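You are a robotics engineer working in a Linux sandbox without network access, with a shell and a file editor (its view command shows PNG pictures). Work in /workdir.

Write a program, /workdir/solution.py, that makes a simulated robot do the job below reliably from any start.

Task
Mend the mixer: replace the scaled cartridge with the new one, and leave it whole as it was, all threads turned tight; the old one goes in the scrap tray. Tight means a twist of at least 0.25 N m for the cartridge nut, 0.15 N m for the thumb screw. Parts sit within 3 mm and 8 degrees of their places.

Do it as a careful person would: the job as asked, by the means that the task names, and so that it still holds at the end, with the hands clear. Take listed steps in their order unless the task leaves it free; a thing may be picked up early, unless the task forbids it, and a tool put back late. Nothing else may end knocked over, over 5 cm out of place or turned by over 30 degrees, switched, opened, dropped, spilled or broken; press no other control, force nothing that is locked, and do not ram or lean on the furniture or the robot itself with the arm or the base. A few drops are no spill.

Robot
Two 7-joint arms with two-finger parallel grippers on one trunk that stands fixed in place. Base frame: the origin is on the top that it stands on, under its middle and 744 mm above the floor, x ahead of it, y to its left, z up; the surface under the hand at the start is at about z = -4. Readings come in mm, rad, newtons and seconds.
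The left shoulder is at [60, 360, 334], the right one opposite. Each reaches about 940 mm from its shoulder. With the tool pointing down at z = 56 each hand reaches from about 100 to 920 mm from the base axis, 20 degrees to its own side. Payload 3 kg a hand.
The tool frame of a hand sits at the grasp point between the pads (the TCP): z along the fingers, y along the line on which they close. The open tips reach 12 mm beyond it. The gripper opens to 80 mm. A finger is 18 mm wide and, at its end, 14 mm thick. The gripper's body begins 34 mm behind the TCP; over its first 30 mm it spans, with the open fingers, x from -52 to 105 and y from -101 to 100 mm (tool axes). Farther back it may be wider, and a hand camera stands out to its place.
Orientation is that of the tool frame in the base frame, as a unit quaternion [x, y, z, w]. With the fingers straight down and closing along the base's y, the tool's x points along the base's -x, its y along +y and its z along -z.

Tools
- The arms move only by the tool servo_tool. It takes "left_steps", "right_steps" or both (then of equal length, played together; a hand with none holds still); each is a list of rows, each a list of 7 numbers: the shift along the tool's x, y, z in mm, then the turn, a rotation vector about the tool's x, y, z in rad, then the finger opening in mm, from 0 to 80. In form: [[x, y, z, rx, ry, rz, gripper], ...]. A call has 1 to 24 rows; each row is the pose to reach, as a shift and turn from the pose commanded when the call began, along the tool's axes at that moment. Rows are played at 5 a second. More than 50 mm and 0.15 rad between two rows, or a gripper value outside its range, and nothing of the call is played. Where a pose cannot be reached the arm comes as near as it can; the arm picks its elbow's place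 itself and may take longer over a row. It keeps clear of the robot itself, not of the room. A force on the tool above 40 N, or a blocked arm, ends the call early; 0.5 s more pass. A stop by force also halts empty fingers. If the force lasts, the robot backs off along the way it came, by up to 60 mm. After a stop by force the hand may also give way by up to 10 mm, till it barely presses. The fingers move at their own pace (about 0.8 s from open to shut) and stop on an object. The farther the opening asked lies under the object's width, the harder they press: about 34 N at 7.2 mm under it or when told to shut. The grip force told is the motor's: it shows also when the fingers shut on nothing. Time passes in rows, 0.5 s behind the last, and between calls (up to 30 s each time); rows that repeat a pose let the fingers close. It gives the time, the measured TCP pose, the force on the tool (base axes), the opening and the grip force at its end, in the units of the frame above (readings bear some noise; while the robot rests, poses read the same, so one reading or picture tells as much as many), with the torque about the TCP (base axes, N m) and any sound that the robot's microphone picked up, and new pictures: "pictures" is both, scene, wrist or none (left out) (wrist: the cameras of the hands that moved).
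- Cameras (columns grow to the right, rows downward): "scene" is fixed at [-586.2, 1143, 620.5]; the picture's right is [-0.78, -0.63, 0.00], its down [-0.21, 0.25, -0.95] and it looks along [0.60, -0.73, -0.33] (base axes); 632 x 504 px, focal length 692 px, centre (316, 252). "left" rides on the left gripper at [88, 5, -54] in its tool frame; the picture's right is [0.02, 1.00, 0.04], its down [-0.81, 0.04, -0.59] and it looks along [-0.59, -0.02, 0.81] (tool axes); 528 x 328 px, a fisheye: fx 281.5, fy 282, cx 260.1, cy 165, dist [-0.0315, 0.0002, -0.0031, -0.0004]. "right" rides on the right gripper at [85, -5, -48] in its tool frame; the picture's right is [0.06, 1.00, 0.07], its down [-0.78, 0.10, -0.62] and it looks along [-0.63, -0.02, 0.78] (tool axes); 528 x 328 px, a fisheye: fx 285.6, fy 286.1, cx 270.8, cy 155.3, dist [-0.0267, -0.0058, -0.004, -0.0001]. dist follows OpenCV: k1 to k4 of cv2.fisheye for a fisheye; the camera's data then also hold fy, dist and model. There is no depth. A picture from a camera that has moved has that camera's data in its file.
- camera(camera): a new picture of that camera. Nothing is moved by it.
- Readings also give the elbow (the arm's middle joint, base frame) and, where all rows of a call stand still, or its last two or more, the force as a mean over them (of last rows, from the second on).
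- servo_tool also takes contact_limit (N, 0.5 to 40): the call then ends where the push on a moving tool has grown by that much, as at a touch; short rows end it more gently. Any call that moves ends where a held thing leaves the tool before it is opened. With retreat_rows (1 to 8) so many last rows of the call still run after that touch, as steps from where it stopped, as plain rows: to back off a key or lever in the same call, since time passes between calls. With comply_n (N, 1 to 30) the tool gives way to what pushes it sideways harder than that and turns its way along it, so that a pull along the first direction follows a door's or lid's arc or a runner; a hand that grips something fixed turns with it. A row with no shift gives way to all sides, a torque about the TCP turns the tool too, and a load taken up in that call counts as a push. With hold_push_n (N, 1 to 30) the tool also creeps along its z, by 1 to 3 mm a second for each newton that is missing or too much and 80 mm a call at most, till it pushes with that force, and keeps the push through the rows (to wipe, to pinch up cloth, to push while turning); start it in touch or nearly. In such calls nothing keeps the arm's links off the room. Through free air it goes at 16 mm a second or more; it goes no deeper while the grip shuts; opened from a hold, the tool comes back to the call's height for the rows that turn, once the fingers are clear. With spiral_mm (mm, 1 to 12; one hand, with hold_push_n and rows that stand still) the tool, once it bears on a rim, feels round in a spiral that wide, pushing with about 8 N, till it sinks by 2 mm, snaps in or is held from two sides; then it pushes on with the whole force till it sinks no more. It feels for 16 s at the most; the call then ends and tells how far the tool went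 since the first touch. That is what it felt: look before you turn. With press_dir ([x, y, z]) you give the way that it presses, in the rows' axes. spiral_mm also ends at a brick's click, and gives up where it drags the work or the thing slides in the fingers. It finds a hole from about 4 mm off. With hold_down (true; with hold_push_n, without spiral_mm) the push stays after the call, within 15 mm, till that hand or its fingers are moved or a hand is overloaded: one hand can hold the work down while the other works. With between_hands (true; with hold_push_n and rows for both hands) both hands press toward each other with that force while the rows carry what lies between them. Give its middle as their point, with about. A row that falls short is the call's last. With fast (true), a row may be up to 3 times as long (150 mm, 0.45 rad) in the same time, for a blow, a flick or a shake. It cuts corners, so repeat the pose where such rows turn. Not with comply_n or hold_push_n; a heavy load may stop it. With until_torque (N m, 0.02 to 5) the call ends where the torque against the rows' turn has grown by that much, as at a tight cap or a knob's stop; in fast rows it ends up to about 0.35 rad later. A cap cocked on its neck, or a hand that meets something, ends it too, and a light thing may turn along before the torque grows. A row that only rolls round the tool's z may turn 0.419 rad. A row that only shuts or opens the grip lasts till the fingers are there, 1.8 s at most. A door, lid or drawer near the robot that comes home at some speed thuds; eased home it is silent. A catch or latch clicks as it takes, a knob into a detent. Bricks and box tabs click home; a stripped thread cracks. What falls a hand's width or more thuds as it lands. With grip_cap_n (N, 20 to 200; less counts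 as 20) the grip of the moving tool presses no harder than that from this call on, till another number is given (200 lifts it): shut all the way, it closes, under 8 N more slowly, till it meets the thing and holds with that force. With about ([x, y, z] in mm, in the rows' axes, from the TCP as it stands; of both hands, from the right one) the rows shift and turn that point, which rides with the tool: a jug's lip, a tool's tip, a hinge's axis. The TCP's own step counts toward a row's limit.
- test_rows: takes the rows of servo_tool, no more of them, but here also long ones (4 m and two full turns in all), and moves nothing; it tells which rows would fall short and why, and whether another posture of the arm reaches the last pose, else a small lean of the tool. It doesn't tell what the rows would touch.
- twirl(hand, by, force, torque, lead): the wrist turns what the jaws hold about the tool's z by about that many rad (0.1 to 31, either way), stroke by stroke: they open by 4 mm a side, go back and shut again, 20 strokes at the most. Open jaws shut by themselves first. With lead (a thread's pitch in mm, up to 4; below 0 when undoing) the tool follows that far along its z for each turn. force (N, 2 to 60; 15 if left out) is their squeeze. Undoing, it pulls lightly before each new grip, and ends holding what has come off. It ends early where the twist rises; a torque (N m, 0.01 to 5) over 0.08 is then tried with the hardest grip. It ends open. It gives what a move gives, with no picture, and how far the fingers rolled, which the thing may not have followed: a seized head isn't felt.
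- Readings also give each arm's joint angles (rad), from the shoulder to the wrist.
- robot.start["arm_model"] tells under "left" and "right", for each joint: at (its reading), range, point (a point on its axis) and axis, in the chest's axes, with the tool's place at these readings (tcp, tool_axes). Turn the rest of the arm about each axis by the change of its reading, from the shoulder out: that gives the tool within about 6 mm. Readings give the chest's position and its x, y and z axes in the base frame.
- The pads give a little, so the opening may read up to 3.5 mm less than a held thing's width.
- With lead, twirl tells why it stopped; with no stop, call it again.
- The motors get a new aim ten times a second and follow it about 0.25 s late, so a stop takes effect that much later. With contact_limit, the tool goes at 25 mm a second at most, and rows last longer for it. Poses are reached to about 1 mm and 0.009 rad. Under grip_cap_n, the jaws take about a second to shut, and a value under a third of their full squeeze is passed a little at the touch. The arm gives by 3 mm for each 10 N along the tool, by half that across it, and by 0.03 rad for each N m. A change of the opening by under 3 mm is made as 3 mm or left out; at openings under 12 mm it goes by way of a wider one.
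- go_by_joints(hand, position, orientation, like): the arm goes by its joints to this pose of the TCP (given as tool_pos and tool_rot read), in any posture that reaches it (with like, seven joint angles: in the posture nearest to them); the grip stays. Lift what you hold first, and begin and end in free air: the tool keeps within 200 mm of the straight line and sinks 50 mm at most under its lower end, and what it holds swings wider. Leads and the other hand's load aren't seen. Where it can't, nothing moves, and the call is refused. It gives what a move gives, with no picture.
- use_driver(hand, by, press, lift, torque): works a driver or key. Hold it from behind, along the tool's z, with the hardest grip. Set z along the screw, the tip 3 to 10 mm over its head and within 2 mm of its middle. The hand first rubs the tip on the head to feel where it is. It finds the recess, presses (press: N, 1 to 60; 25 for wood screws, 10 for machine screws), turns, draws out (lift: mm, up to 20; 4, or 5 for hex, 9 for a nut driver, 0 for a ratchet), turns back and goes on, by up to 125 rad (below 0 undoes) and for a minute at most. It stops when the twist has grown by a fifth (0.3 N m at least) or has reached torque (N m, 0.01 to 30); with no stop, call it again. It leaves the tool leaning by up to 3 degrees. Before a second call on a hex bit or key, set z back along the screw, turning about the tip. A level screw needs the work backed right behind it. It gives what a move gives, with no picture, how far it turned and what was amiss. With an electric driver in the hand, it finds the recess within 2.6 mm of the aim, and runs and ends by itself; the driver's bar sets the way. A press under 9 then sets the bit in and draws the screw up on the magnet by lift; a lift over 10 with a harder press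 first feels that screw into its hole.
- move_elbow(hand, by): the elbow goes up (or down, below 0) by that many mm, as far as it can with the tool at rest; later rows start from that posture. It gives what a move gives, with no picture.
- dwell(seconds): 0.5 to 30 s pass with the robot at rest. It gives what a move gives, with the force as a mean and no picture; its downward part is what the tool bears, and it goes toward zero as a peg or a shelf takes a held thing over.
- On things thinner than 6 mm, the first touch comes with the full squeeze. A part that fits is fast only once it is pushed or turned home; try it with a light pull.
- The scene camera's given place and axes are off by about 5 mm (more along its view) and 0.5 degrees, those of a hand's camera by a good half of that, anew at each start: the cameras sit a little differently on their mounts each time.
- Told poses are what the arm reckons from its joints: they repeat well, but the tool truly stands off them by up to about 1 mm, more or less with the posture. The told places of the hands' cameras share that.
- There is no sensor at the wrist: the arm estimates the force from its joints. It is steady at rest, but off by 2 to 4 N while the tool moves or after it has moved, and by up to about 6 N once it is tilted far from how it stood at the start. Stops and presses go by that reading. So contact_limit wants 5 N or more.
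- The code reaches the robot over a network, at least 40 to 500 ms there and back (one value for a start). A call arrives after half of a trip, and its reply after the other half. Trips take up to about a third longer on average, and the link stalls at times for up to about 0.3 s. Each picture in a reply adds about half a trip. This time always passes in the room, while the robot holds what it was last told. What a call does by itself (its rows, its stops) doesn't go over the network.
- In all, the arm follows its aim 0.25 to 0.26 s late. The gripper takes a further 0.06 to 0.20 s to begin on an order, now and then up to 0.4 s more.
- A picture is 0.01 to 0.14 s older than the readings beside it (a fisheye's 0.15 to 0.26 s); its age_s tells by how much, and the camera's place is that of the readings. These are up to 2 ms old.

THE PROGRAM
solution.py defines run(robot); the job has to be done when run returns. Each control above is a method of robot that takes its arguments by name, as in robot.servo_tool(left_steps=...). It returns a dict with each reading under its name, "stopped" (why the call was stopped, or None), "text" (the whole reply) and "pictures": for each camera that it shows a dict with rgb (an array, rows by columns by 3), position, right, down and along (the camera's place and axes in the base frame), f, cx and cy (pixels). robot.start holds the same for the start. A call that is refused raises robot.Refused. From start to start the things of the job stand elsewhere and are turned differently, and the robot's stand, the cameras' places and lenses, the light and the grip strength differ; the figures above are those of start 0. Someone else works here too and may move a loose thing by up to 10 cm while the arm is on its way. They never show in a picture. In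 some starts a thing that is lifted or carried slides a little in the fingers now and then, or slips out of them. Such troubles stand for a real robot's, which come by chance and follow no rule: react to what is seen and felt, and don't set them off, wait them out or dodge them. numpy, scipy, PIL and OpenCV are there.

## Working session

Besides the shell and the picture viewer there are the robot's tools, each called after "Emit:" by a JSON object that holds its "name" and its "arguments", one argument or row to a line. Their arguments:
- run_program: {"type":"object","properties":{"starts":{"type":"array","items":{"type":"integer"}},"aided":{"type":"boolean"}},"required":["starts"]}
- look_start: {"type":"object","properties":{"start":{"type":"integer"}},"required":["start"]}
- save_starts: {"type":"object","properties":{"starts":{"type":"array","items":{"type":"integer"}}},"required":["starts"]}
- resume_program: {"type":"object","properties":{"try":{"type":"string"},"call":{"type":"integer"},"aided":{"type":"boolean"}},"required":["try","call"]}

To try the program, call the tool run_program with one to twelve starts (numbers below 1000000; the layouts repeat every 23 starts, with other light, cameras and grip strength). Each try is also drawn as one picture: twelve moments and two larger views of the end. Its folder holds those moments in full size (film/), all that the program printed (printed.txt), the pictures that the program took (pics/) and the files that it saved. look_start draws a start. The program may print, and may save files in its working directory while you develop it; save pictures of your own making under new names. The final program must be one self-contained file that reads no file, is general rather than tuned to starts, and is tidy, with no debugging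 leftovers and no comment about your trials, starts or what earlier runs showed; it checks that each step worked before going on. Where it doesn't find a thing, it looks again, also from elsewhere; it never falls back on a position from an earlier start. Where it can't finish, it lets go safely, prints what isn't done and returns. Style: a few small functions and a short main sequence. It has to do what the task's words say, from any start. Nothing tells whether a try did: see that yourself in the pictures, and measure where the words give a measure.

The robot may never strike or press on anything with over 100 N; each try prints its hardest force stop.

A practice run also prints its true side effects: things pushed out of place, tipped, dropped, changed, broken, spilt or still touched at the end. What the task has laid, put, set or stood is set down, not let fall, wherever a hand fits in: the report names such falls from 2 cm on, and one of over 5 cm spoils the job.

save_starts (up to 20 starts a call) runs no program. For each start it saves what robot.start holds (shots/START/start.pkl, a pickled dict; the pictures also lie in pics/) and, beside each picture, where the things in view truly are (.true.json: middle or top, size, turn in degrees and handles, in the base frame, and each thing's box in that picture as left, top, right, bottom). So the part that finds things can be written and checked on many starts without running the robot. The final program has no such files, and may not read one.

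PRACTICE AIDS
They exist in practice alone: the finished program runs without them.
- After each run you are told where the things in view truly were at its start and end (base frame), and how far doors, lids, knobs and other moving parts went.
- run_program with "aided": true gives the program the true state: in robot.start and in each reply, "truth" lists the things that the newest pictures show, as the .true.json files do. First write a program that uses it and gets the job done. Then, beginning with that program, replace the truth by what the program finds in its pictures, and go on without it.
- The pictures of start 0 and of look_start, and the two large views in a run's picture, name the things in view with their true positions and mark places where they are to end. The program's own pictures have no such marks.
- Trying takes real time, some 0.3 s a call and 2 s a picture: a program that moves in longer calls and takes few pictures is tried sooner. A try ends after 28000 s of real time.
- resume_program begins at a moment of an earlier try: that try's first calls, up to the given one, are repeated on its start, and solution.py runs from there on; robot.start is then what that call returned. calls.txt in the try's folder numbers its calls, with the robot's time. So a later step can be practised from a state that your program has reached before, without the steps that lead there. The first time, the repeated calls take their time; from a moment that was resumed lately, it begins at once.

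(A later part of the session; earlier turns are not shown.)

```bash
cd /workdir; ls; ls dev; cat dev/main.py
```

```text
dev
pics
runs
shots
solution.py
start0
arm.py
dbg.py
e1.py
e2.py
e3.py
e4.py
e5.py
e6.py
e7.py
e8.py
e9.py
lib0.py
m.png
m1.png
main.py
mont.py
off.py
ov.py
ov0.png
ov1.png
ov2.png
ov3.png
see.py
t1.py
t2.py
t3.py
vis0.py
wrap.py
"""Mend the mixer: strip it, scrap the scaled cartridge, fit the new one and build it up again.

The right hand does the work. A pose is (x, y, z, yaw, lean): the yaw is about the vertical, the
lean about the line on which the fingers close. Lengths are in mm.
"""
import re
from dataclasses import dataclass

import cv2
import numpy as np
from scipy import ndimage, signal
from scipy.spatial.transform import Rotation

TIP = 12.0                          # from the TCP to the fingertips
TRAVEL = 235.0                      # a height at which the hand and its load clear the work
HUB = np.array([300.0, 20.0])       # a place before the robot where the hand can turn freely
RIGHT_BASE, LEFT_BASE = np.array([60.0, -360.0]), np.array([60.0, 360.0])
YAWS = np.arange(-0.8, 4.5, 0.2)    # what the wrist can turn through
WORK_YAW = 2.1                      # keeps the hand's body and camera off the left arm
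LOOK_LEAN = 0.5                     # brings what is under the camera into its view
SURVEY = [((200, 170, 470), 0.0), ((200, -30, 470), 0.0), ((420, -100, 470), np.pi)]
BODY = np.array([(x, y, z) for z in (-34, -100) for x in np.linspace(-52, 105, 9)
                 for y in np.linspace(-101, 101, 11) if x < 50 or abs(y) < 45])

LIGHT, RED, YELLOW, BLUE = (1 / 3, 1 / 3, 1 / 3), (1, -1, 0), (0.5, 0.5, -1), (-1, 0, 1)


@dataclass(frozen=True)
class Part:
    """A part at the mixer's nominal size; heights are over the table, with the part fitted."""
    name: str
    foot: float
    top: float
    tips: float         # how far down the fingertips reach to grip it
    width: float        # between the fingers
    core: float         # opening at which the fingertips bear on its top
    tint: tuple         # the colour in which it stands out
    on: tuple           # radii at which it shows that colour from above
    off: tuple          # radii at which it does not
    pitch: float = 0.0
    tight: float = 0.0


SCREW = Part("thumb screw", 141.5, 168.3, 158.3, 21, 0, LIGHT, (0, 4, 7), (15,), 0.8, 0.15)
HANDLE = Part("handle", 134.5, 154.5, 136.5, 41, 28, LIGHT, (0, 4, 8), (16,))
SHROUD = Part("shroud", 110, 134.3, 113, 46.5, 24, LIGHT, (14,), (8,))
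RING = Part("limiter ring", 121, 130, 122.2, 32, 22, RED, (14,), (5, 22))
NUT = Part("cartridge nut", 102, 121, 113, 37, 28, YELLOW, (15,), (3, 25), 1.5, 0.25)
OLD = Part("scaled cartridge", 63.5, 149.5, 131, 9, 0, RED, (10.5,), (22,))
NEW = Part("new cartridge", 63.5, 149.5, 131, 9, 0, BLUE, (10.5,), (3.5, 22))
NECK_TIPS, NECK_WIDTH = 110.0, 22.5
RIM, SPOUT_TOP, SPOUT_LENGTH, THREAD_TURNS = 110.0, 85.0, 130.0, 3.6


class Trouble(Exception):
    """A step did not work."""


def wrap(angle, period=2 * np.pi):
    return (angle + period / 2) % period - period / 2


def heading(angle):
    return np.array([np.cos(angle), np.sin(angle)])


def turn(vector):
    return Rotation.from_rotvec(vector).as_matrix()


def tool_axes(yaw, lean=0.0):
    return turn([0, 0, yaw]) @ np.diag([-1.0, 1.0, -1.0]) @ turn([0, lean, 0])


def raised(pose, by):
    return pose + np.array([0, 0, by, 0, 0])


def backed(pose):
    """The pose drawn back along the fingers to the travel height."""
    along = tool_axes(*pose[3:])[:, 2]
    return pose + np.array([*along * max(TRAVEL - pose[2], 0) / along[2], 0, 0])


class Hand:
    """Moves the right hand and keeps track of the pose that it was last told."""

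    def __init__(self, robot):
        self.robot, self.reply = robot, robot.start
        self.grip = min(80.0, float(self.read("opening")))
        self.resync()

    def read(self, name):
        return np.array(self.reply["right_" + name], float)

    @property
    def pos(self):
        return self.read("tool_pos")

    @property
    def axes(self):
        return Rotation.from_quat(self.read("tool_rot")).as_matrix()

    def resync(self):
        self.aim, self.aim_axes = self.pos, self.axes
        near = 1.0 - self.read("joint angles")[6]
        yaw = near + wrap(np.arctan2(-self.axes[0, 1], self.axes[1, 1]) - near)
        along = tool_axes(yaw).T @ self.axes[:, 2]
        self.pose = np.array([*self.pos, yaw, np.arctan2(along[0], along[2])])

    def path(self, route, step=45.0):
        poses = [self.pose]
        for goal in route:
            gap = goal - poses[-1]
            count = int(max(np.linalg.norm(gap[:3]) / step, np.linalg.norm(gap[3:]) / 0.125)) + 1
            poses += list(np.linspace(poses[-1], goal, count + 1))
        return poses[2:]

    def rows(self, poses):
        rows = [np.zeros(7)]
        for pose in poses:
            spin = Rotation.from_matrix(self.aim_axes.T @ tool_axes(*pose[3:])).as_rotvec()
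            if np.linalg.norm(spin - rows[-1][3:6]) > np.pi:
                spin *= 1 - 2 * np.pi / np.linalg.norm(spin)
            rows.append([*self.aim_axes.T @ (pose[:3] - self.aim), *spin, self.grip])
        return np.array(rows[1:]).tolist()

    def play(self, rows, **limits):
        """Play rows; tell whether one of the limits stopped them."""
        self.reply = self.robot.servo_tool(right_steps=rows, **limits)
        why = self.reply["stopped"] or ("a pose is out of reach" if "out of reach" in self.reply["text"] else "")
        if why:
            self.resync()
            if "asked" not in why:
                raise Trouble(why)
        else:
            self.aim = self.aim + self.aim_axes @ rows[-1][:3]
            self.aim_axes = self.aim_axes @ turn(rows[-1][3:6])
        return bool(why)

    def move(self, *route, step=45.0, **limits):
        """Go through the poses; after a move in free air, the measured pose trims the aim."""
        poses = self.path(route, step)
        while poses:
            now, poses = poses[:24], poses[24:]
            if self.play(self.rows(now), **limits):
                return True
            self.pose = now[-1]
        if step > 10:
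            slant = Rotation.from_matrix(self.axes @ self.aim_axes.T).as_rotvec()
            self.aim, self.aim_axes = self.aim + 0.3 * (self.pos - self.aim), turn(0.3 * slant) @ self.aim_axes
        return False

    def rise(self, by):
        self.move(raised(self.pose, by), step=8)

    def lower(self, pose, force=8.0):
        """Come down on a pose until something bears the hand; tell how far over the pose that is."""
        if self.pose[2] > pose[2] + 15:
            self.move(raised(pose, 12), step=5, contact_limit=force)
        for _ in range(3):
            before = self.pos[2]
            self.move(raised(pose, -4 - 0.4 * force), step=2, contact_limit=force)
            if self.pos[2] < pose[2] + 1.5 or self.pos[2] > before - 1:
                break
        return self.pos[2] - pose[2]

    def roll(self, yaw, pace=0.41, **limits):
        by = self.pose[3] - yaw
        count = min(int(abs(by) / pace) + 1, 24)
        if not self.play([[0, 0, 0, 0, 0, by * (k + 1) / count, self.grip] for k in range(count)], **limits):
            self.pose = np.array([*self.pose[:3], yaw, self.pose[4]])

    def jaws(self, opening):
        self.grip = min(float(opening), 80.0)
        self.play([[0, 0, 0, 0, 0, 0, self.grip]] * 2)
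        return float(self.read("opening"))

    def reachable(self, poses):
        """How many of the poses the arm reaches one after the other."""
        short = re.search(r"short: row (\d+)", self.robot.test_rows(right_steps=self.rows(poses))["text"])
        return int(short.group(1)) - 1 if short else len(poses)

    def roll_range(self, position):
        ends = []
        for way in (-1, 1):
            yaws = WORK_YAW + way * np.linspace(0, 2.2, 16)
            ends.append(yaws[max(self.reachable([np.array([*position, yaw, 0]) for yaw in yaws]) - 2, 0)])
        return ends

    def approach(self, poses, over=0.0):
        """Travel to a point over the first pose that is within reach with some to spare; give that pose."""
        start = backed(self.pose)
        for pose in np.array(poses, float):
            end = backed(raised(pose, over))
            spare = [pose + [0, 0, -6, side, 0] for side in (-0.06, 0.06)]
            for detour in ([], [np.array([*HUB, max(p[2], TRAVEL), *p[3:]]) for p in (start, end)]):
                route = [start, *detour, end, raised(pose, over)]
                path = self.path(route)
                trial = path[::-(len(path) // 22 + 1)][::-1] + spare
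                if self.reachable(trial) == len(trial):
                    self.move(*route[:-1])
                    self.move(route[-1])
                    return pose
        raise Trouble("no way to reach it")


def project(picture, points):
    """Fisheye pixels of points in the base frame."""
    ray = (points - picture["position"]) @ np.array([picture[k] for k in ("right", "down", "along")]).T
    aside = np.linalg.norm(ray[..., :2], axis=-1, keepdims=True) + 1e-9
    angle = np.arctan2(aside, ray[..., 2:])
    angle = angle * np.polyval([*picture["dist"][::-1], 1.0], angle ** 2)
    return ray[..., :2] / aside * angle * [picture["f"], picture["fy"]] + [picture["cx"], picture["cy"]]


def sample(picture, xy, z):
    """Log colours on a grid of places at height z, and where the picture shows them."""
    pixels = project(picture, np.insert(xy, 2, z, -1)).astype(np.float32)
    colour = cv2.remap(picture["log"], pixels, None, cv2.INTER_LINEAR, borderMode=cv2.BORDER_REPLICATE)
    return colour, np.all((pixels > [30, 1]) & (pixels < picture["limits"]), -1)


class Map:
    """A picture laid out on a level square; rows run along x, columns along y."""

    def __init__(self, picture, centre, z, half, step):
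        ticks = np.arange(-round(half / step), round(half / step) + 1) * float(step)
        self.step = step
        self.xy = np.stack(np.meshgrid(centre[0] + ticks, centre[1] + ticks, indexing="ij"), -1)
        self.colour, self.shown = sample(picture, self.xy, z)

    def away(self, place):
        return np.linalg.norm(self.xy - place, axis=-1)

    def circles(self, radii):
        n = int(max(radii) / self.step) + 1
        radius = np.hypot(*np.mgrid[-n:n + 1, -n:n + 1])
        return np.uint8(np.any([abs(radius - r / self.step) <= 0.5 for r in radii], 0))

    def slopes(self, blur):
        smooth = cv2.GaussianBlur(self.colour, (0, 0), blur / self.step)
        return np.dstack(np.gradient(smooth, self.step, axis=(0, 1)))

    def depth(self, mask):
        """Distance of each cell from the nearest one outside the mask."""
        return ndimage.distance_transform_edt(mask) * self.step

    def peak(self, score):
        best = np.argmax(score)
        return float(score.flat[best]), self.xy.reshape(-1, 2)[best]


def round_match(picture, part, z, scale):
    """The place that looks most like the part's top, and by what contrast it does."""
    reach = picture["position"][2] - z
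    view = Map(picture, picture["position"], z, reach, 1.0 if reach < 250 else 1.5)
    tint = view.colour @ np.float32(part.tint)
    contrast = (cv2.erode(tint, view.circles(np.multiply(part.on, scale)))
                - cv2.dilate(tint, view.circles(np.multiply(part.off, scale))))
    return view.peak(contrast * (view.depth(view.shown) > max(part.on)))


def middle(picture, place, z, radius):
    """The point near a place about which the edges within the radius are symmetric."""
    view = Map(picture, place, z, radius + 2, 0.25)
    edges = view.slopes(0.5) * np.clip(radius + 1 - view.away(place), 0, 1)[..., None]
    mirrored = -signal.fftconvolve(edges, edges, mode="same", axes=(0, 1)).sum(-1)
    return (place + view.peak(mirrored * (view.away(place) < 8))[1]) / 2


def bar_angle(picture, place, z, length, half_width):
    """The direction of a bar that runs through a place, from its two mirrored edges."""
    along, across = np.meshgrid(np.linspace(*length, 20), np.linspace(*half_width, 12), indexing="ij")

    def edge(angle, side):
        xy = place + along[..., None] * heading(angle) + side * across[..., None] * heading(angle + np.pi / 2)
        colour, shown = sample(picture, xy, z)
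        return (np.diff(colour, axis=1) * shown[:, 1:, None]).mean(0)

    return max(np.radians(np.arange(0, 360, 0.5)), key=lambda a: (edge(a, 1) * edge(a, -1)).sum())


class Bench:
    """Looks for things and keeps what is known of the table."""

    def __init__(self, hand):
        self.hand = hand
        self.mount = hand.axes.T @ (hand.reply["pictures"]["right"]["position"] - hand.pos)
        self.mount_error = np.zeros(3)
        self.table, self.scale = -4.0, 1.0
        self.axis = self.lever = self.tray = self.floor = None
        self.places = {}

    def level(self, height):
        return self.table + height * self.scale

    def picture(self):
        hand = self.hand
        picture = dict(hand.robot.camera(camera="right")["pictures"]["right"])
        picture["position"] = picture["position"] + hand.axes @ self.mount_error
        picture["log"] = np.log(cv2.GaussianBlur(np.float32(picture["rgb"]), (0, 0), 0.8) + 8)
        fingertips = project(picture, hand.pos + hand.axes @ [12, 0, TIP])[1]
        picture["limits"] = picture["rgb"].shape[1] - 30, fingertips
        return picture

    def look(self, point, yaw=None):
        """A picture with the camera at a point, or as little over it as will do."""
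        poses = [[*np.add(point, [0, 0, up]) - tool_axes(y, LOOK_LEAN) @ self.mount, y, LOOK_LEAN]
                 for up in (0, 60, 120) for y in (YAWS[::2] if yaw is None else [yaw])]
        self.hand.approach(self.ranked(poses) if yaw is None else poses)
        self.hand.jaws(80)
        return self.picture()

    def survey(self):
        """Map the bare table, and find the tray and roughly the mixer and the new cartridge."""
        pictures = [self.look(*view) for view in SURVEY[::-1]]
        views = [Map(picture, HUB, self.table, 500, 4) for picture in pictures]
        self.floor = floor = views[0]
        clear = np.max([v.depth(v.shown & (abs(v.slopes(3)).max(-1) < 0.012)) for v in views], 0)
        patches = ndimage.label(clear > 40)[0]
        self.bare = floor.depth(patches != np.bincount(patches[patches > 0]).argmax()) < 45
        self.colour = np.median(floor.colour[self.bare & floor.shown], 0)
        self.tray = max((self.tray_match(p) for p in pictures), key=lambda m: m[0])[1]
        self.axis = max((round_match(p, SCREW, self.level(SCREW.top), 1.0) for p in pictures), key=lambda m: m[0])[1]
        self.places[NEW] = max((self.spot_match(p, NEW) for p in pictures), key=lambda m: m[0])[1]

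    def spot_match(self, picture, part):
        """Roughly where a picture from afar shows the part's colour, leaving out the other known things."""
        view, eye = Map(picture, HUB, self.table + 15, 500, 4), picture["position"]
        tint = (view.colour - self.colour) @ np.float32(part.tint)
        if part.tint == LIGHT:
            tint = abs(tint - ndimage.median_filter(tint, 25)) * self.bare
        tint *= view.shown & (self.bare | (view.xy[..., 0] < self.axis[0] + 130) | (part is NEW))
        for place, radius, top in self.obstacles(part) if part is not NEW else []:
            for z in np.linspace(0, top, 6):
                tint[view.away(place + (place - eye[:2]) * (z - 15) / (eye[2] - z)) < 1.3 * radius] = 0
        return view.peak(cv2.GaussianBlur(tint, (0, 0), 2))

    def tray_match(self, picture):
        view = Map(picture, HUB, self.table + 15, 450, 3)
        yellow = ndimage.binary_fill_holes(view.shown & ((view.colour - self.colour) @ YELLOW > 0.5))
        return view.peak(cv2.GaussianBlur(view.depth(yellow), (0, 0), 3))

    def find_tray(self):
        for view in [((*self.tray, 400), None), *SURVEY]:
            size, place = self.tray_match(self.look(*view))
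            if size > 36:
                self.tray = place
                return place
        raise Trouble("the scrap tray is not in sight")

    def find(self, part, place, z):
        """The middle of a part's top at height z, sought near a place and then all over; with the picture."""
        wider = [((*place, 380), None), *SURVEY]
        for _ in range(8):
            picture = self.look((*place, z + 140))
            contrast, seen = round_match(picture, part, z, self.scale)
            if contrast > 0.12 and np.linalg.norm(seen - place) < 8:
                return middle(picture, seen, z, self.scale * max(part.width / 2 + 3, 17)), picture
            while contrast <= 0.12 and wider:
                contrast, seen = self.spot_match(self.look(*wider.pop(0)), part)
            if contrast <= 0.12:
                break
            place = seen
        raise Trouble(f"the {part.name} is not in sight")

    def lever_angle(self, picture, hub, z):
        return bar_angle(picture, hub, z, np.array([27, 65]) * self.scale, np.array([6, 13]) * self.scale)

    def obstacles(self, but=None):
        """Known things as upright drums: place, radius, top."""
        stripped = OLD in self.places and len(self.places) >= 5
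        things = [(self.axis, 26, RIM if stripped else SCREW.top), (self.tray, 70, 32)]
        if self.lever is not None:
            things += [(self.axis + d * heading(self.lever), 18, SPOUT_TOP) for d in np.arange(40, SPOUT_LENGTH, 25)]
        things += [(place, 25, part.top - part.foot + 8) for part, place in self.places.items() if part is not but]
        return [(place, radius, self.level(top)) for place, radius, top in things]

    def ranked(self, poses):
        """The poses at which the hand's body is clear of things, the roomiest first."""
        things, costs = self.obstacles(), []
        for pose in np.array(poses, float):
            axes = tool_axes(*pose[3:])
            body = pose[:3] + BODY @ axes.T
            gap = min(body[:, 2].min() - self.table,
                      *(np.maximum(np.linalg.norm(body[:, :2] - place, axis=1) - radius, body[:, 2] - top).min()
                        for place, radius, top in things))
            cells = np.int32((body[:, :2] - self.floor.xy[0, 0]) / self.floor.step).clip(0, len(self.bare) - 1)
            clutter = np.mean(~self.bare[tuple(cells.T)] & (body[:, 2] < 300) & (body[:, 0] > self.axis[0] + 80))
            wrist = np.linalg.norm(pose[:2] - 250 * axes[:2, 2] - HUB)
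            costs.append(4 / gap + 4 * clutter + abs(pose[4]) + (wrist + pose[2]) / 300 if gap > 3 else np.inf)
        return [poses[k] for k in np.argsort(costs) if costs[k] < np.inf]

    def free_place(self):
        """A place on the bare table with room for the hand, near the mixer."""
        floor = self.floor
        apart = np.min([floor.away(place) - radius for place, radius, _ in self.obstacles()]
                       + [floor.away(RIGHT_BASE) - 240, floor.away(self.tray) - 90, floor.away(self.axis) - 110], 0)
        room = np.minimum(floor.depth(self.bare | (floor.away(self.tray) < 130)), 140) + 2 * np.minimum(apart, 80)
        return floor.peak(room - 0.1 * floor.away(self.axis))[1]


class Job:
    """The steps of the repair."""

    def __init__(self, robot):
        self.hand = Hand(robot)
        self.bench = Bench(self.hand)

    def at_mixer(self, height, yaw=WORK_YAW, lean=0.0):
        """The pose on the mixer's axis with the fingertips at a nominal height."""
        return np.array([*self.bench.axis, self.bench.level(height) + TIP, yaw, lean])

    def release(self, width):
        self.hand.jaws(width * self.bench.scale + 16)

    def shut_on(self, width):
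        if abs(self.hand.jaws(0) - width * self.bench.scale) > 3:
            raise Trouble("the fingers did not find the part")

    def grasp(self, poses, width):
        """Grip at the first of the poses that can be reached; give that pose."""
        pose = self.hand.approach(poses, 50)
        self.release(width + 6)
        for _ in range(2):
            self.hand.move(pose, step=5, contact_limit=10)
            if self.hand.pos[2] < pose[2] + 2:
                self.shut_on(width)
                return pose
        raise Trouble("the fingers met something")

    def touch(self, pose, over):
        """The height of what lies under the shut fingertips, within some way of a pose."""
        self.hand.approach([pose], over)
        self.hand.jaws(0)
        self.hand.lower(raised(pose, -over))
        height = self.hand.pos[2] - TIP
        self.hand.rise(20)
        if height < pose[2] - TIP - over:
            raise Trouble("there is nothing to touch")
        return height

    def measure(self):
        """Find the mixer; feel the table, the mixer's size and its axis, and true the camera by that."""
        hand, bench = self.hand, self.bench
        bench.survey()
        bench.table = self.touch(np.array([*bench.free_place(), bench.table + TIP, WORK_YAW, 0]), 20)
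        bench.axis = bench.find(SCREW, bench.axis, bench.level(SCREW.top))[0]
        bench.scale = (self.touch(self.at_mixer(SCREW.top), 25) - bench.table) / SCREW.top
        seen, picture = bench.find(SCREW, bench.axis, bench.level(SCREW.top))
        bench.lever, look_axes = bench.lever_angle(picture, seen, bench.level(HANDLE.top)), hand.axes
        hand.approach([self.at_mixer(SCREW.tips)], 30)
        for side in (-1, 1, -1, 1):
            self.release(SCREW.width + 6)
            hand.roll(WORK_YAW + side * np.pi / 4)
            hand.move(self.at_mixer(SCREW.tips, hand.pose[3]))
            self.shut_on(SCREW.width)
            across = hand.axes[:2, 1]
            bench.axis = bench.axis + across * ((hand.pos[:2] - bench.axis) @ across)
        self.release(SCREW.width)
        bench.mount_error = bench.mount_error + look_axes.T @ [*bench.axis - seen, 0]

    def strokes(self, part, way):
        """Grip a threaded part anew for each stroke, out (way 1) or in (-1); give the yaw to turn to."""
        hand, turns = self.hand, 0.0
        home = hand.approach([self.at_mixer(part.tips)], 50)
        begin, end = hand.roll_range(raised(home, -3)[:3])[::way]
        while turns < 2.5 * THREAD_TURNS and begin != end:
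            out = min(turns, THREAD_TURNS) if way > 0 else max(THREAD_TURNS - turns, 0)
            self.release(part.width - 4)
            hand.move([*raised(home, out * part.pitch)[:3], hand.pose[3], 0], step=20)
            hand.roll(begin)
            self.shut_on(part.width)
            yield end
            turns += abs(hand.pose[3] - begin) / (2 * np.pi) + 0.02
        raise Trouble("the thread does not come to its end")

    def unscrew(self, part):
        """Turn a part out until it follows a light pull, and leave it standing on its thread."""
        hand = self.hand
        for yaw in self.strokes(part, 1):
            hand.roll(yaw)
            before = hand.pos[2]
            hand.rise(4)
            free = hand.pos[2] > before + 2
            hand.rise(-4)
            if free:
                self.release(part.width)
                return hand.roll(WORK_YAW)

    def tighten(self, part):
        """Turn a part in until the twist that the fingers hold against it shows that it is tight."""
        hand, firm = self.hand, 0
        for yaw in self.strokes(part, -1):
            hand.rise(-2)
            hand.roll(yaw + 0.25, pace=0.2, until_torque=part.tight + 0.12)
            hand.roll(hand.pose[3] - 0.15, pace=0.03)
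            twist = hand.read("wrist_torque")[2]
            self.release(part.width - 4)
            firm += twist - hand.read("wrist_torque")[2] > 1.15 * part.tight
            if firm == 2:
                break
        hand.roll(WORK_YAW)
        if abs(self.feel(part)) > 2:
            raise Trouble("it is tight short of its place")

    def feel(self, part, force=8.0):
        """Press on the part's place with the fingertips; tell how far too high it stands."""
        pose = self.hand.approach([self.at_mixer(part.top)], 40)
        self.hand.jaws(part.core * self.bench.scale)
        high = self.hand.lower(pose, force)
        self.hand.move(raised(pose, 40))
        return high

    def set_down(self, part, poses, width):
        """Stand the held part at the best of the poses."""
        pose = self.hand.approach(self.bench.ranked(poses), 50)
        if not -5 < self.hand.lower(pose) < 18:
            raise Trouble("it does not come to rest where it should")
        self.bench.places[part] = pose[:2]
        self.release(width)
        self.hand.rise(50)

    def park(self, part, tips, width, yaws=YAWS):
        place, z = self.bench.free_place(), self.bench.level(tips - part.foot) + TIP
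        near = [yaw for yaw in yaws if abs(yaw - self.hand.pose[3]) < 1.7]
        self.set_down(part, [[*place, z, yaw, self.hand.pose[4]] for yaw in near], width)

    def mixer_yaw(self, part):
        """The yaw at which a part is held on the mixer: on the stem's flats, or beside the lever."""
        return {HANDLE: self.bench.lever - 0.35, NEW: self.bench.lever - np.pi / 2}.get(part, WORK_YAW)

    def take_off(self, part):
        """Lift a part off the mixer and stand it on the table."""
        self.grasp([raised(self.at_mixer(part.tips, self.mixer_yaw(part)), THREAD_TURNS * part.pitch)], part.width)
        self.hand.rise(65)
        self.park(part, part.tips, part.width, [self.mixer_yaw(part)] if part is HANDLE else YAWS)

    def scrap(self, part):
        """Draw the old cartridge and stand it in the tray, leaning the hand if the tray asks for it."""
        hand, bench = self.hand, self.bench
        tray, z = bench.find_tray(), bench.level(part.tips - part.foot + 4) + TIP
        lean = np.clip((np.linalg.norm(tray - RIGHT_BASE) - 300) / 80, -0.65, 0)
        yaw, width = (bench.lever, 14) if lean else (bench.lever - np.pi / 2, part.width)
        self.grasp([self.at_mixer(part.tips, yaw, lean)], width)
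        hand.rise(80)
        self.set_down(part, [[*tray, z, yaw, lean] for yaw in YAWS], width)

    def fetch(self, part):
        """Find a part on the table and lift it, held upright the way it goes on the mixer."""
        hand, bench = self.hand, self.bench
        for _ in range(3):
            top = bench.level(part.top - part.foot)
            place, picture = bench.find(part, bench.places[part], top)
            bench.places[part], yaws = place, YAWS[abs(YAWS - WORK_YAW) < 1]
            if part is HANDLE:
                yaws = [1.8 + wrap(bench.lever_angle(picture, place, top) - 0.35 - 1.8)]
            if part is NEW:
                flats = bar_angle(picture, place, top, (-5, 5), np.array([3.3, 6.3]) * bench.scale)
                yaws = wrap(flats, np.pi) + np.array([0, np.pi])
            z = bench.level(part.tips - part.foot) + TIP
            poses = bench.ranked([[*place, z, yaw, 0] for yaw in yaws])
            try:
                hand.approach(poses, 50)
            except Trouble:
                z = bench.level(NECK_TIPS - part.foot) + TIP
                self.grasp(bench.ranked([[*place, z, yaw, lean] for yaw in YAWS for lean in (0, -0.35, 0.45, -0.6, -0.85)]), NECK_WIDTH)
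                hand.rise(50)
                self.park(part, NECK_TIPS, NECK_WIDTH)
                continue
            self.grasp(poses, part.width)
            return hand.rise(50)

    def refit(self, part):
        """Bring a part to the mixer, lower it to its place and press it home."""
        hand = self.hand
        self.fetch(part)
        loose = THREAD_TURNS * part.pitch
        pose = hand.approach([raised(self.at_mixer(part.tips, self.mixer_yaw(part)), loose)], 65)
        if hand.lower(pose, 10) > 10:
            hand.play([[0, 0, 0, 0, 0, 0, 0]] * 2, hold_push_n=10, spiral_mm=4)
            hand.resync()
            if hand.lower(np.array([*hand.pose[:2], *pose[2:]]), 10) > 10:
                raise Trouble("it does not go on")
        self.release(part.width)
        del self.bench.places[part]
        if abs(self.feel(part, 30 if part is SHROUD else 8) - loose) > 3.5:
            raise Trouble("it is not in its place")


def park_left_arm(robot):
    """Fold the left arm, swing it out to its side and stretch it there, which frees the room over the mixer."""
    start = -robot.start["left_joint angles"][0]
    stops = [(a, 380, 511, -0.55, 2.15, 1.54) for a in np.linspace(start, 1.85, int(abs(1.85 - start) / 1.2) + 2)]
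    for angle, reach, z, shoulder, elbow, wrist in [*stops, (1.85, 603, 577, 0.25, 1.1, 1.79)]:
        robot.go_by_joints(hand="left", position=[*(LEFT_BASE + reach * heading(angle)).tolist(), z],
                           orientation=Rotation.from_matrix(tool_axes(angle - 0.5)).as_quat().tolist(),
                           like=[-float(angle), shoulder, 0, elbow, 0, wrist, -0.5])


def run(robot):
    park_left_arm(robot)
    job = Job(robot)
    job.measure()
    steps = [(job.unscrew, SCREW), (job.take_off, HANDLE), (job.take_off, SHROUD), (job.take_off, RING),
             (job.unscrew, NUT), (job.take_off, NUT), (job.scrap, OLD),
             (job.refit, NEW), (job.refit, NUT), (job.tighten, NUT),
             (job.refit, RING), (job.refit, SHROUD), (job.refit, HANDLE), (job.tighten, SCREW)]
    for step, part in steps:
        step(part)
    job.hand.approach([[*HUB, 330, WORK_YAW, 0]])
```

```bash
cd /workdir; cat dev/wrap.py; cat dev/off.py; cat dev/mont.py; ls runs 2>/dev/null | tail -30
```

```text
# ---------------- development wrapper ----------------
import pickle, traceback
LOG = open('log.txt', 'w'); ST = dict(depth=0, clock=0, n=0, truth={}, tests=0, tag='')
def log(*a): print('%5.0f' % ST['clock'], ' ' * ST['depth'], *a, file=LOG, flush=True)
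def fmt(v):
    if isinstance(v, Part): return v.name
    if isinstance(v, dict): return '{}'
    if isinstance(v, (float, np.floating)): return '%.2f' % v
    if isinstance(v, np.ndarray) and v.ndim == 1 and len(v) < 8: return '[' + ' '.join('%.1f' % x if abs(x) > 7 else '%.2f' % x for x in v) + ']'
    if isinstance(v, (list, tuple, np.ndarray)): return '(' + ', '.join(fmt(x) for x in v) + ')' if len(v) < 6 and not (len(v) > 1 and isinstance(v[0], list)) else '<%d>' % len(v)
    return str(v)[:60]
class Spy:
    def __init__(s, r): s.r, s.start, s.Refused = r, r.start, r.Refused
    def __getattr__(s, name):
        def call(**k):
            r = getattr(s.r, name)(**k); ST['clock'] = r.get('clock', ST['clock'])
            if name == 'test_rows': ST['tests'] += 1; ST['last_test'] = r['text']; return r
            extra = [l[:150] for l in r['text'].split('\n') if not l.startswith(('left', 'right', 'chest', 'clock', 'head ', 'stops so', 'hardest', 'stopped', 'picture')) and l.strip()]
            if r['stopped'] and 'asked' not in r['stopped']: log('STOP', r['stopped'][:120])
            if extra and name != 'camera': log('NOTE', extra)
            if 'right_wrist_torque' in r: ST['tz'] = (ST.get('tz', (0, 0))[1], r['right_wrist_torque'][2])
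            if name == 'camera':
                pic = dict(r['pictures']['right']); pic['truth'] = r.get('truth'); ST['n'] += 1
                ST['truth'] = {t['name']: t for t in pic['truth'] or []}
                pic.update(tool_p=ST['hand'].pos, tool_R=ST['hand'].axes)
                pickle.dump(pic, open('p%03d_%s.pkl' % (ST['n'], ST['tag']), 'wb'))
            return r
        return call
def true(part):
    return next((t for n, t in ST['truth'].items() if part.name in n), None)
def tell(job, part, what):
    if not ST['aided']: return
    ST['tag'] = what; job.hand.robot.camera(camera='right'); t = true(part); h = job.hand
    if t: log('TRUE', what, part.name, t['centre'], 'yaw', t['yaw'], 'tilt', t['tilt'], t['foot_top_z'], 'rel', fmt(h.axes.T @ (t['centre'] - h.pos)), 'p%d' % ST['n'])
def spy(owner, name, after=None, quiet=False):
    f = owner[name] if isinstance(owner, dict) else getattr(owner, name, None)
    if f is None: return
    def g(*a, **k):
        args = ', '.join(fmt(x) for x in a if not isinstance(x, (Hand, Bench, Job)))
        part = next((x for x in a if isinstance(x, Part)), None)
        if part: ST['part'] = part; ST['tag'] = part.name.split()[-1] if 'cartridge' != part.name.split()[-1] else part.name.split()[0]
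        if not quiet: log(name, args)
        ST['depth'] += 1; n = ST['tests']
        try: out = f(*a, **k)
        except Trouble as e:
            if not getattr(e, 'told', 0): log('TROUBLE in', name, e, fmt(ST['hand'].pose), 'open', ST['hand'].read('opening')); e.told = 1
            raise
        finally: ST['depth'] -= 1
        if out is not None and (name != 'approach' or ST['tests'] - n > 1): log(name if quiet else ' ', '->', fmt(out), 'tests %d' % (ST['tests'] - n) if name == 'approach' else 'p%d' % ST['n'] if 'match' in name else '')
        if after: after(out, *a)
        return out
    if isinstance(owner, dict): owner[name] = g
    else: setattr(owner, name, g)
def after_find(out, bench, part, *a):
    t = true(SCREW if part is HANDLE else part)
    if t: log('  TRUE', t['centre'], 'yaw', (true(part) or t)['yaw'], 'tilt', t['tilt'], 'err', fmt(out[0] - t['centre'][:2]))
def after_measure(out, job, *a):
    b = job.bench; log('MEASURED', fmt(b.axis), 'table %.1f scale %.3f lever %.1f' % (b.table, b.scale, np.degrees(b.lever) - 270), 'mount', fmt(b.mount_error), 'tray', fmt(b.tray))
def after_release(out, job, *a):
    if ST.get('part') in (SCREW, NUT) and ST.get('step') == 'tighten' and ST.get('was_shut'): log('twist %.2f yaw %.2f z %.1f' % (ST['tz'][0] - ST['tz'][1], job.hand.pose[3], job.hand.pos[2]))
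    ST['was_shut'] = False
def after_shut(out, job, *a): ST['was_shut'] = True
for n in ('unscrew', 'take_off', 'scrap', 'refit', 'tighten'):
    def mark(f, n=n):
        def g(*a): ST['step'] = n; return f(*a)
        g.__name__ = n; return g
    setattr(Job, n, mark(getattr(Job, n))); spy(Job, n, lambda out, job, part: tell(job, part, 'done')); getattr(Job, n).__name__ = n
spy(Job, 'measure', after_measure); spy(Job, 'fetch'); spy(Job, 'feel', quiet=True); spy(Job, 'touch', quiet=True)
spy(Job, 'grasp', lambda out, job, *a: tell(job, ST['part'], 'held'), quiet=True)
spy(Job, 'release', after_release, quiet=True); spy(Job, 'shut_on', after_shut, quiet=True)
spy(Bench, 'find', after_find); spy(Bench, 'find_tray', quiet=True); spy(Bench, 'spot_match', quiet=True); spy(Hand, 'lower', quiet=True); spy(Hand, 'approach', quiet=True)
for n in ('round_match', 'bar_angle'): spy(globals(), n, quiet=True)
_init, _run = Job.__init__, run
def init(self, robot): _init(self, robot); ST['hand'], ST['job'] = self.hand, self
Job.__init__ = init
def run(robot):
    ST['aided'] = 'truth' in robot.start
    try: _run(Spy(robot)); log('END')
    except Exception as e:
        log('FAILED', repr(e), '' if isinstance(e, Trouble) else traceback.format_exc(), ST.get('last_test', '')[:200])
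        try:
            job = ST['job']; ST['tag'] = 'lost'
            for v in SURVEY:
                job.bench.look(*v)
                for n, t in ST['truth'].items():
                    if t.get('tilt'): log('TRUE', n, t['centre'], t['yaw'], t['tilt'], t['foot_top_z'])
        except Exception as e: log('no look', repr(e))
    print('\n' * 1500)
import sys,pickle,glob,time; sys.path.insert(0,'/workdir/dev')
from main import *
from mont import mont
np.set_printoptions(precision=2,suppress=True,linewidth=200)
def load(f):
    p=pickle.load(open(f,'rb'))
    p['log']=np.log(cv2.GaussianBlur(np.float32(p["rgb"]), (0, 0), 0.8) + 8)
    p['limits']=498, project(p, p['tool_p']+p['tool_R']@[12,0,TIP])[1]
    p['T']={t['name']:t for t in p.get('truth') or []}
    return p
import sys,pickle,numpy as np,cv2,glob
from PIL import Image
def load(f):
    if f.endswith('.pkl'): return pickle.load(open(f,'rb'))['rgb']
    return np.array(Image.open(f).convert('RGB'))
def mont(ims,cols,out,scale=1,labels=None):
    ims=[cv2.resize(i,None,fx=scale,fy=scale,interpolation=cv2.INTER_CUBIC) for i in ims]
    if labels:
        for i,l in zip(ims,labels): cv2.putText(i,str(l),(3,14),0,0.45,(255,255,0),1)
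    h=max(i.shape[0] for i in ims); w=max(i.shape[1] for i in ims)
    ims=[np.pad(i,((0,h-i.shape[0]),(0,w-i.shape[1]),(0,0))) for i in ims]
    while len(ims)%cols: ims.append(ims[0]*0)
    Image.fromarray(np.vstack([np.hstack(ims[i:i+cols]) for i in range(0,len(ims),cols)])).save(out)
if __name__=='__main__':
    cols=int(sys.argv[1]); sc=float(sys.argv[2]); fs=sys.argv[3:]
    crop=None
    if fs[0].startswith('c='): crop=list(map(int,fs[0][2:].split(','))); fs=fs[1:]
    ims=[load(f) for f in fs]
    if crop: ims=[np.ascontiguousarray(i[crop[1]:crop[3],crop[0]:crop[2]]) for i in ims]
    ims=[(255*(i/255.)**0.75).astype(np.uint8) for i in ims]
    mont(ims,cols,'/workdir/dev/m.png',sc,[f.split('/')[-1] for f in fs])
013_start44
013_start45
014_start20
014_start27
015_start10
015_start28
016_start51
016_start61
016_start64
016_start65
016_start68
016_start74
016_start91
016_start97
017_start74
018_start115
018_start116
018_start119
018_start121
018_start122
018_start124
018_start125
018_start126
018_start128
018_start130
018_start131
018_start136
019_start139
019_start143
020_start143
```

View /workdir/start0/pics/000_scene.png

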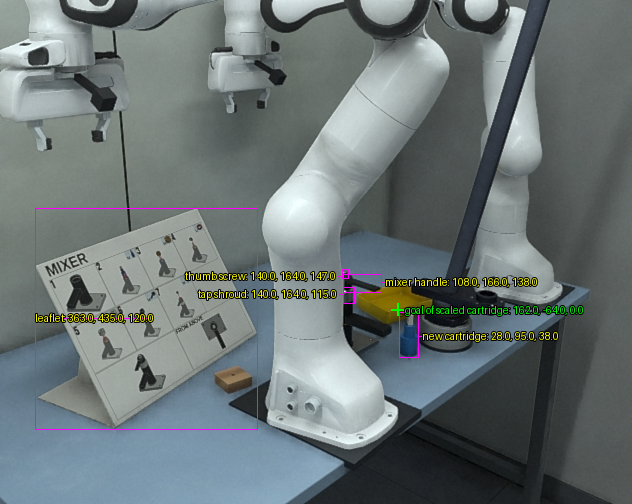

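```bash
cd /workdir; cat runs/019_start143/log.txt | cut -c1-220; ls runs/019_start143 | head -50; cat runs/019_start139/log.txt | cut -c1-220
```

```text
    9  measure 
   32   round_match -> (-0.00, [114.1 -405.7]) p3
   32   round_match -> (0.83, [144.5 167.6]) p3
   32   round_match -> (0.66, [144.0 164.7]) p3
   32   spot_match -> (0.65, [356.0 212.0]) p3
   32   spot_match -> (0.76, [364.0 208.0]) p3
   32   spot_match -> (0.71, [364.0 204.0]) p3
   45    lower -> 21.30 
   46   touch -> -2.70 
   46   find thumb screw, [144.5 167.6], 165.60
   56    round_match -> (0.58, [147.2 160.8]) p4
   56     -> ([146.3 162.1], {}) 
   56     TRUE [142.0, 164.0, 159.0] yaw 67.0 tilt 0 err [4.32 -1.95]
   70    lower -> 32.20 
   71   touch -> 172.80 
   71   find thumb screw, [146.3 162.1], 172.80
   80    round_match -> (0.52, [145.9 160.1]) p5
   80     -> ([146.2 162.1], {}) 
   80     TRUE [142.0, 164.0, 159.0] yaw 67.0 tilt 0 err [4.15 -1.90]
   80   bar_angle -> 3.13 
  112  MEASURED [142.3 163.6] table -2.7 scale 1.043 lever -90.5 mount [3.33 -1.76 1.81] tray [138.0 -70.0]
  112  unscrew thumb screw
  198  TRUE done thumb screw [142.0, 164.0, 163.0] yaw -84.0 tilt 0 [149.0, 176.0] rel [-0.71 0.26 14.3] p6
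  198  take_off handle
  209   grasp -> [142.3 163.6 151.6 2.78 0.00] 
  209   TRUE held handle [107.0, 164.0, 148.0] yaw -91.0 tilt 2 [136.0, 161.0] rel [-33.6 12.1 3.91] p7
  221   lower -> -1.69 
  224  TRUE done handle [285.0, 40.0, 7.0] yaw -90.0 tilt 0 [-3.0, 18.0] rel [-33.5 12.2 52.9] p8
  224  take_off shroud
  235     NOTE ['heard: pop']
  235   grasp -> [142.3 163.6 127.1 2.10 0.00] 
  235   TRUE held shroud [142.0, 163.0, 124.0] yaw -91.0 tilt 0 [112.0, 137.0] rel [-0.23 -0.38 3.10] p9
  247   lower -> -0.23 
  251  TRUE done shroud [307.0, -67.0, 9.0] yaw -63.0 tilt 0 [-3.0, 22.0] rel [-1.34 -0.04 53.2] p10
  251  take_off limiter ring
  261   grasp -> [142.3 163.6 136.7 2.10 0.00] 
  261   TRUE held limiter ring [142.0, 164.0, 128.0] yaw -91.0 tilt 0 [123.0, 133.0] rel [-0.64 -0.28 9.0] p11
  274   lower -> 0.05 
  277  TRUE done limiter ring [427.0, 43.0, 2.0] yaw -28.0 tilt 0 [-3.0, 6.0] rel [-0.02 0.60 58.6] p12
  277  unscrew cartridge nut
  332  TRUE done cartridge nut [142.0, 164.0, 117.0] yaw 122.0 tilt 0 [107.0, 127.0] rel [-0.58 0.65 13.2] p13
  332  take_off cartridge nut
  342   grasp -> [142.3 163.6 132.5 2.10 0.00] 
  342   TRUE held cartridge nut [142.0, 164.0, 117.0] yaw 122.0 tilt 0 [107.0, 127.0] rel [-0.35 0.08 16.1] p14
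  355   lower -> 1.53 
  358  TRUE done cartridge nut [416.0, -64.0, 7.0] yaw 174.0 tilt 0 [-3.0, 17.0] rel [-0.67 0.29 65.4] p15
  358  scrap scaled cartridge
  368   find_tray -> [135.0 -67.0] 
  379   grasp -> [142.3 163.6 145.9 1.56 0.00] 
  379   TRUE held scaled cartridge [142.0, 164.0, 109.0] yaw -91.0 tilt 0 [64.0, 154.0] rel [0.41 0.29 37.0] p17
  393   lower -> -0.46 
  396  TRUE done scaled cartridge [135.0, -67.0, 46.0] yaw 169.0 tilt 0 [1.0, 91.0] rel [0.05 -0.41 88.1] p18
  396  refit new cartridge
  396   fetch new cartridge
  396    find new cartridge, [364.0 208.0], 86.98
  412     round_match -> (0.36, [361.6 204.2]) p19
  412      -> ([360.6 203.0], {}) 
  412      TRUE [361.0, 203.0, 42.0] yaw 14.0 tilt 0 err [-0.40 -0.00]
  412    bar_angle -> 0.24 
  427    approach -> [360.6 203.0 79.7 0.24 0.00] tests 2
  436    grasp -> [360.6 203.0 79.7 0.24 0.00] 
  436    TRUE held new cartridge [361.0, 204.0, 42.0] yaw 14.0 tilt 0 [-3.0, 87.0] rel [0.06 0.22 37.4] p20
  452   lower -> 21.50 
  461   STOP stopped in row 2 (right hand): it sank and bears again, or is held from two sides; the commanded pose is now the measure
  461   NOTE ['the right tool went since the first touch: [1.9, -0.5, -5.6]']
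  461   TROUBLE in refit stopped in row 2 (right hand): it sank and bears again, or is held from two sides; the commanded pose is now the measured one [144.4 164.6 161.9 1.62 -0.00] open 9.4
  461  FAILED Trouble('stopped in row 2 (right hand): it sank and bears again, or is held from two sides; the commanded pose is now the measured one')  every row is in reach
  469  NOTE ['heard: thud']
  469  TRUE new cartridge [285.0, 157.0, 15.0] -119.0 90 [-7.0, 37.0]
  473  TRUE new cartridge [285.0, 157.0, 15.0] -119.0 90 [-7.0, 38.0]
  482   STOP stopped in row 4 (right hand): the arm was blocked (upper arm on something outside); the commanded pose is now the measu
  482   NOTE ['the right upper arm leant on something, up to 49 N']
  482   TROUBLE in approach stopped in row 4 (right hand): the arm was blocked (upper arm on something outside); the commanded pose is now the measured one [361.8 -83.7 381.5 3.10 0.50] open 79.9
  482  no look Trouble('stopped in row 4 (right hand): the arm was blocked (upper arm on something outside); the commanded pose is now the measured one')
calls.txt
film
film.png
log.txt
p001_.pkl
p002_.pkl
p003_.pkl
p004_screw.pkl
p005_screw.pkl
p006_done.pkl
p007_held.pkl
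p008_done.pkl
p009_held.pkl
p010_done.pkl
p011_held.pkl
p012_done.pkl
p013_done.pkl
p014_held.pkl
p015_done.pkl
p016_scaled.pkl
p017_held.pkl
p018_done.pkl
p019_new.pkl
p020_held.pkl
p021_lost.pkl
p022_lost.pkl
pics
printed.txt
solution.py
    9  measure 
   37   round_match -> (0.00, [477.2 197.1]) p3
   37   round_match -> (0.59, [165.8 114.1]) p3
   37   round_match -> (0.58, [165.1 116.9]) p3
   37   spot_match -> (0.02, [392.0 -480.0]) p3
   37   spot_match -> (0.71, [160.0 260.0]) p3
   37   spot_match -> (0.38, [164.0 248.0]) p3
   50     STOP stopped in row 6 (right hand): the force on the tool passed its limit at 40 N (the readings are from after the stop); th
   50     TROUBLE in lower stopped in row 6 (right hand): the force on the tool passed its limit at 40 N (the readings are from after the stop); the commanded pose is now the measured one [354.9 56.4 7.00 2.10 0.00] open
   50  FAILED Trouble('stopped in row 6 (right hand): the force on the tool passed its limit at 40 N (the readings are from after the stop); the commanded pose is now the measured one')  every row is in reach
   60  TRUE mixer handle [133.0, 119.0, 131.0] -97.0 2 [119.0, 143.0]
   66  TRUE mixer handle [133.0, 119.0, 131.0] -97.0 2 [119.0, 143.0]
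   77  TRUE mixer handle [133.0, 119.0, 131.0] -97.0 2 [119.0, 143.0]
```

```bash
cd /workdir; python3 dev/mont.py 3 1 runs/019_start143/p00[1-5]*.pkl runs/019_start143/p016*.pkl runs/019_start143/p019*.pkl runs/019_start143/p02[12]*.pkl; cat dev/ov.py | head -40
```

```text
import json,pickle,numpy as np
from PIL import Image
ims=[]
for s in range(23):
    d=pickle.load(open(f'shots/{s}/start.pkl','rb'))
    th={}
    for c in('scene','left','right'):
        for t in json.load(open(f'shots/{s}/pics/000_{c}.true.json'))['things']: th[t['name']]=t
    print(s,d['left_tool_pos'],d['right_tool_pos'],d['pictures']['scene']['position'],d['pictures']['scene']['f'])
    for n,t in th.items(): print('    ',n,t.get('centre',t.get('top')),t['size'],t['yaw'],t.get('tilt'),t.get('foot_top_z'))
    ims.append(d['pictures']['scene']['rgb'])
ims.append(ims[0]*0)
for k in range(4):
    a=ims[k*6:k*6+6]
    Image.fromarray(np.vstack([np.hstack(a[:3]),np.hstack(a[3:])])).save(f'dev/ov{k}.png')
```

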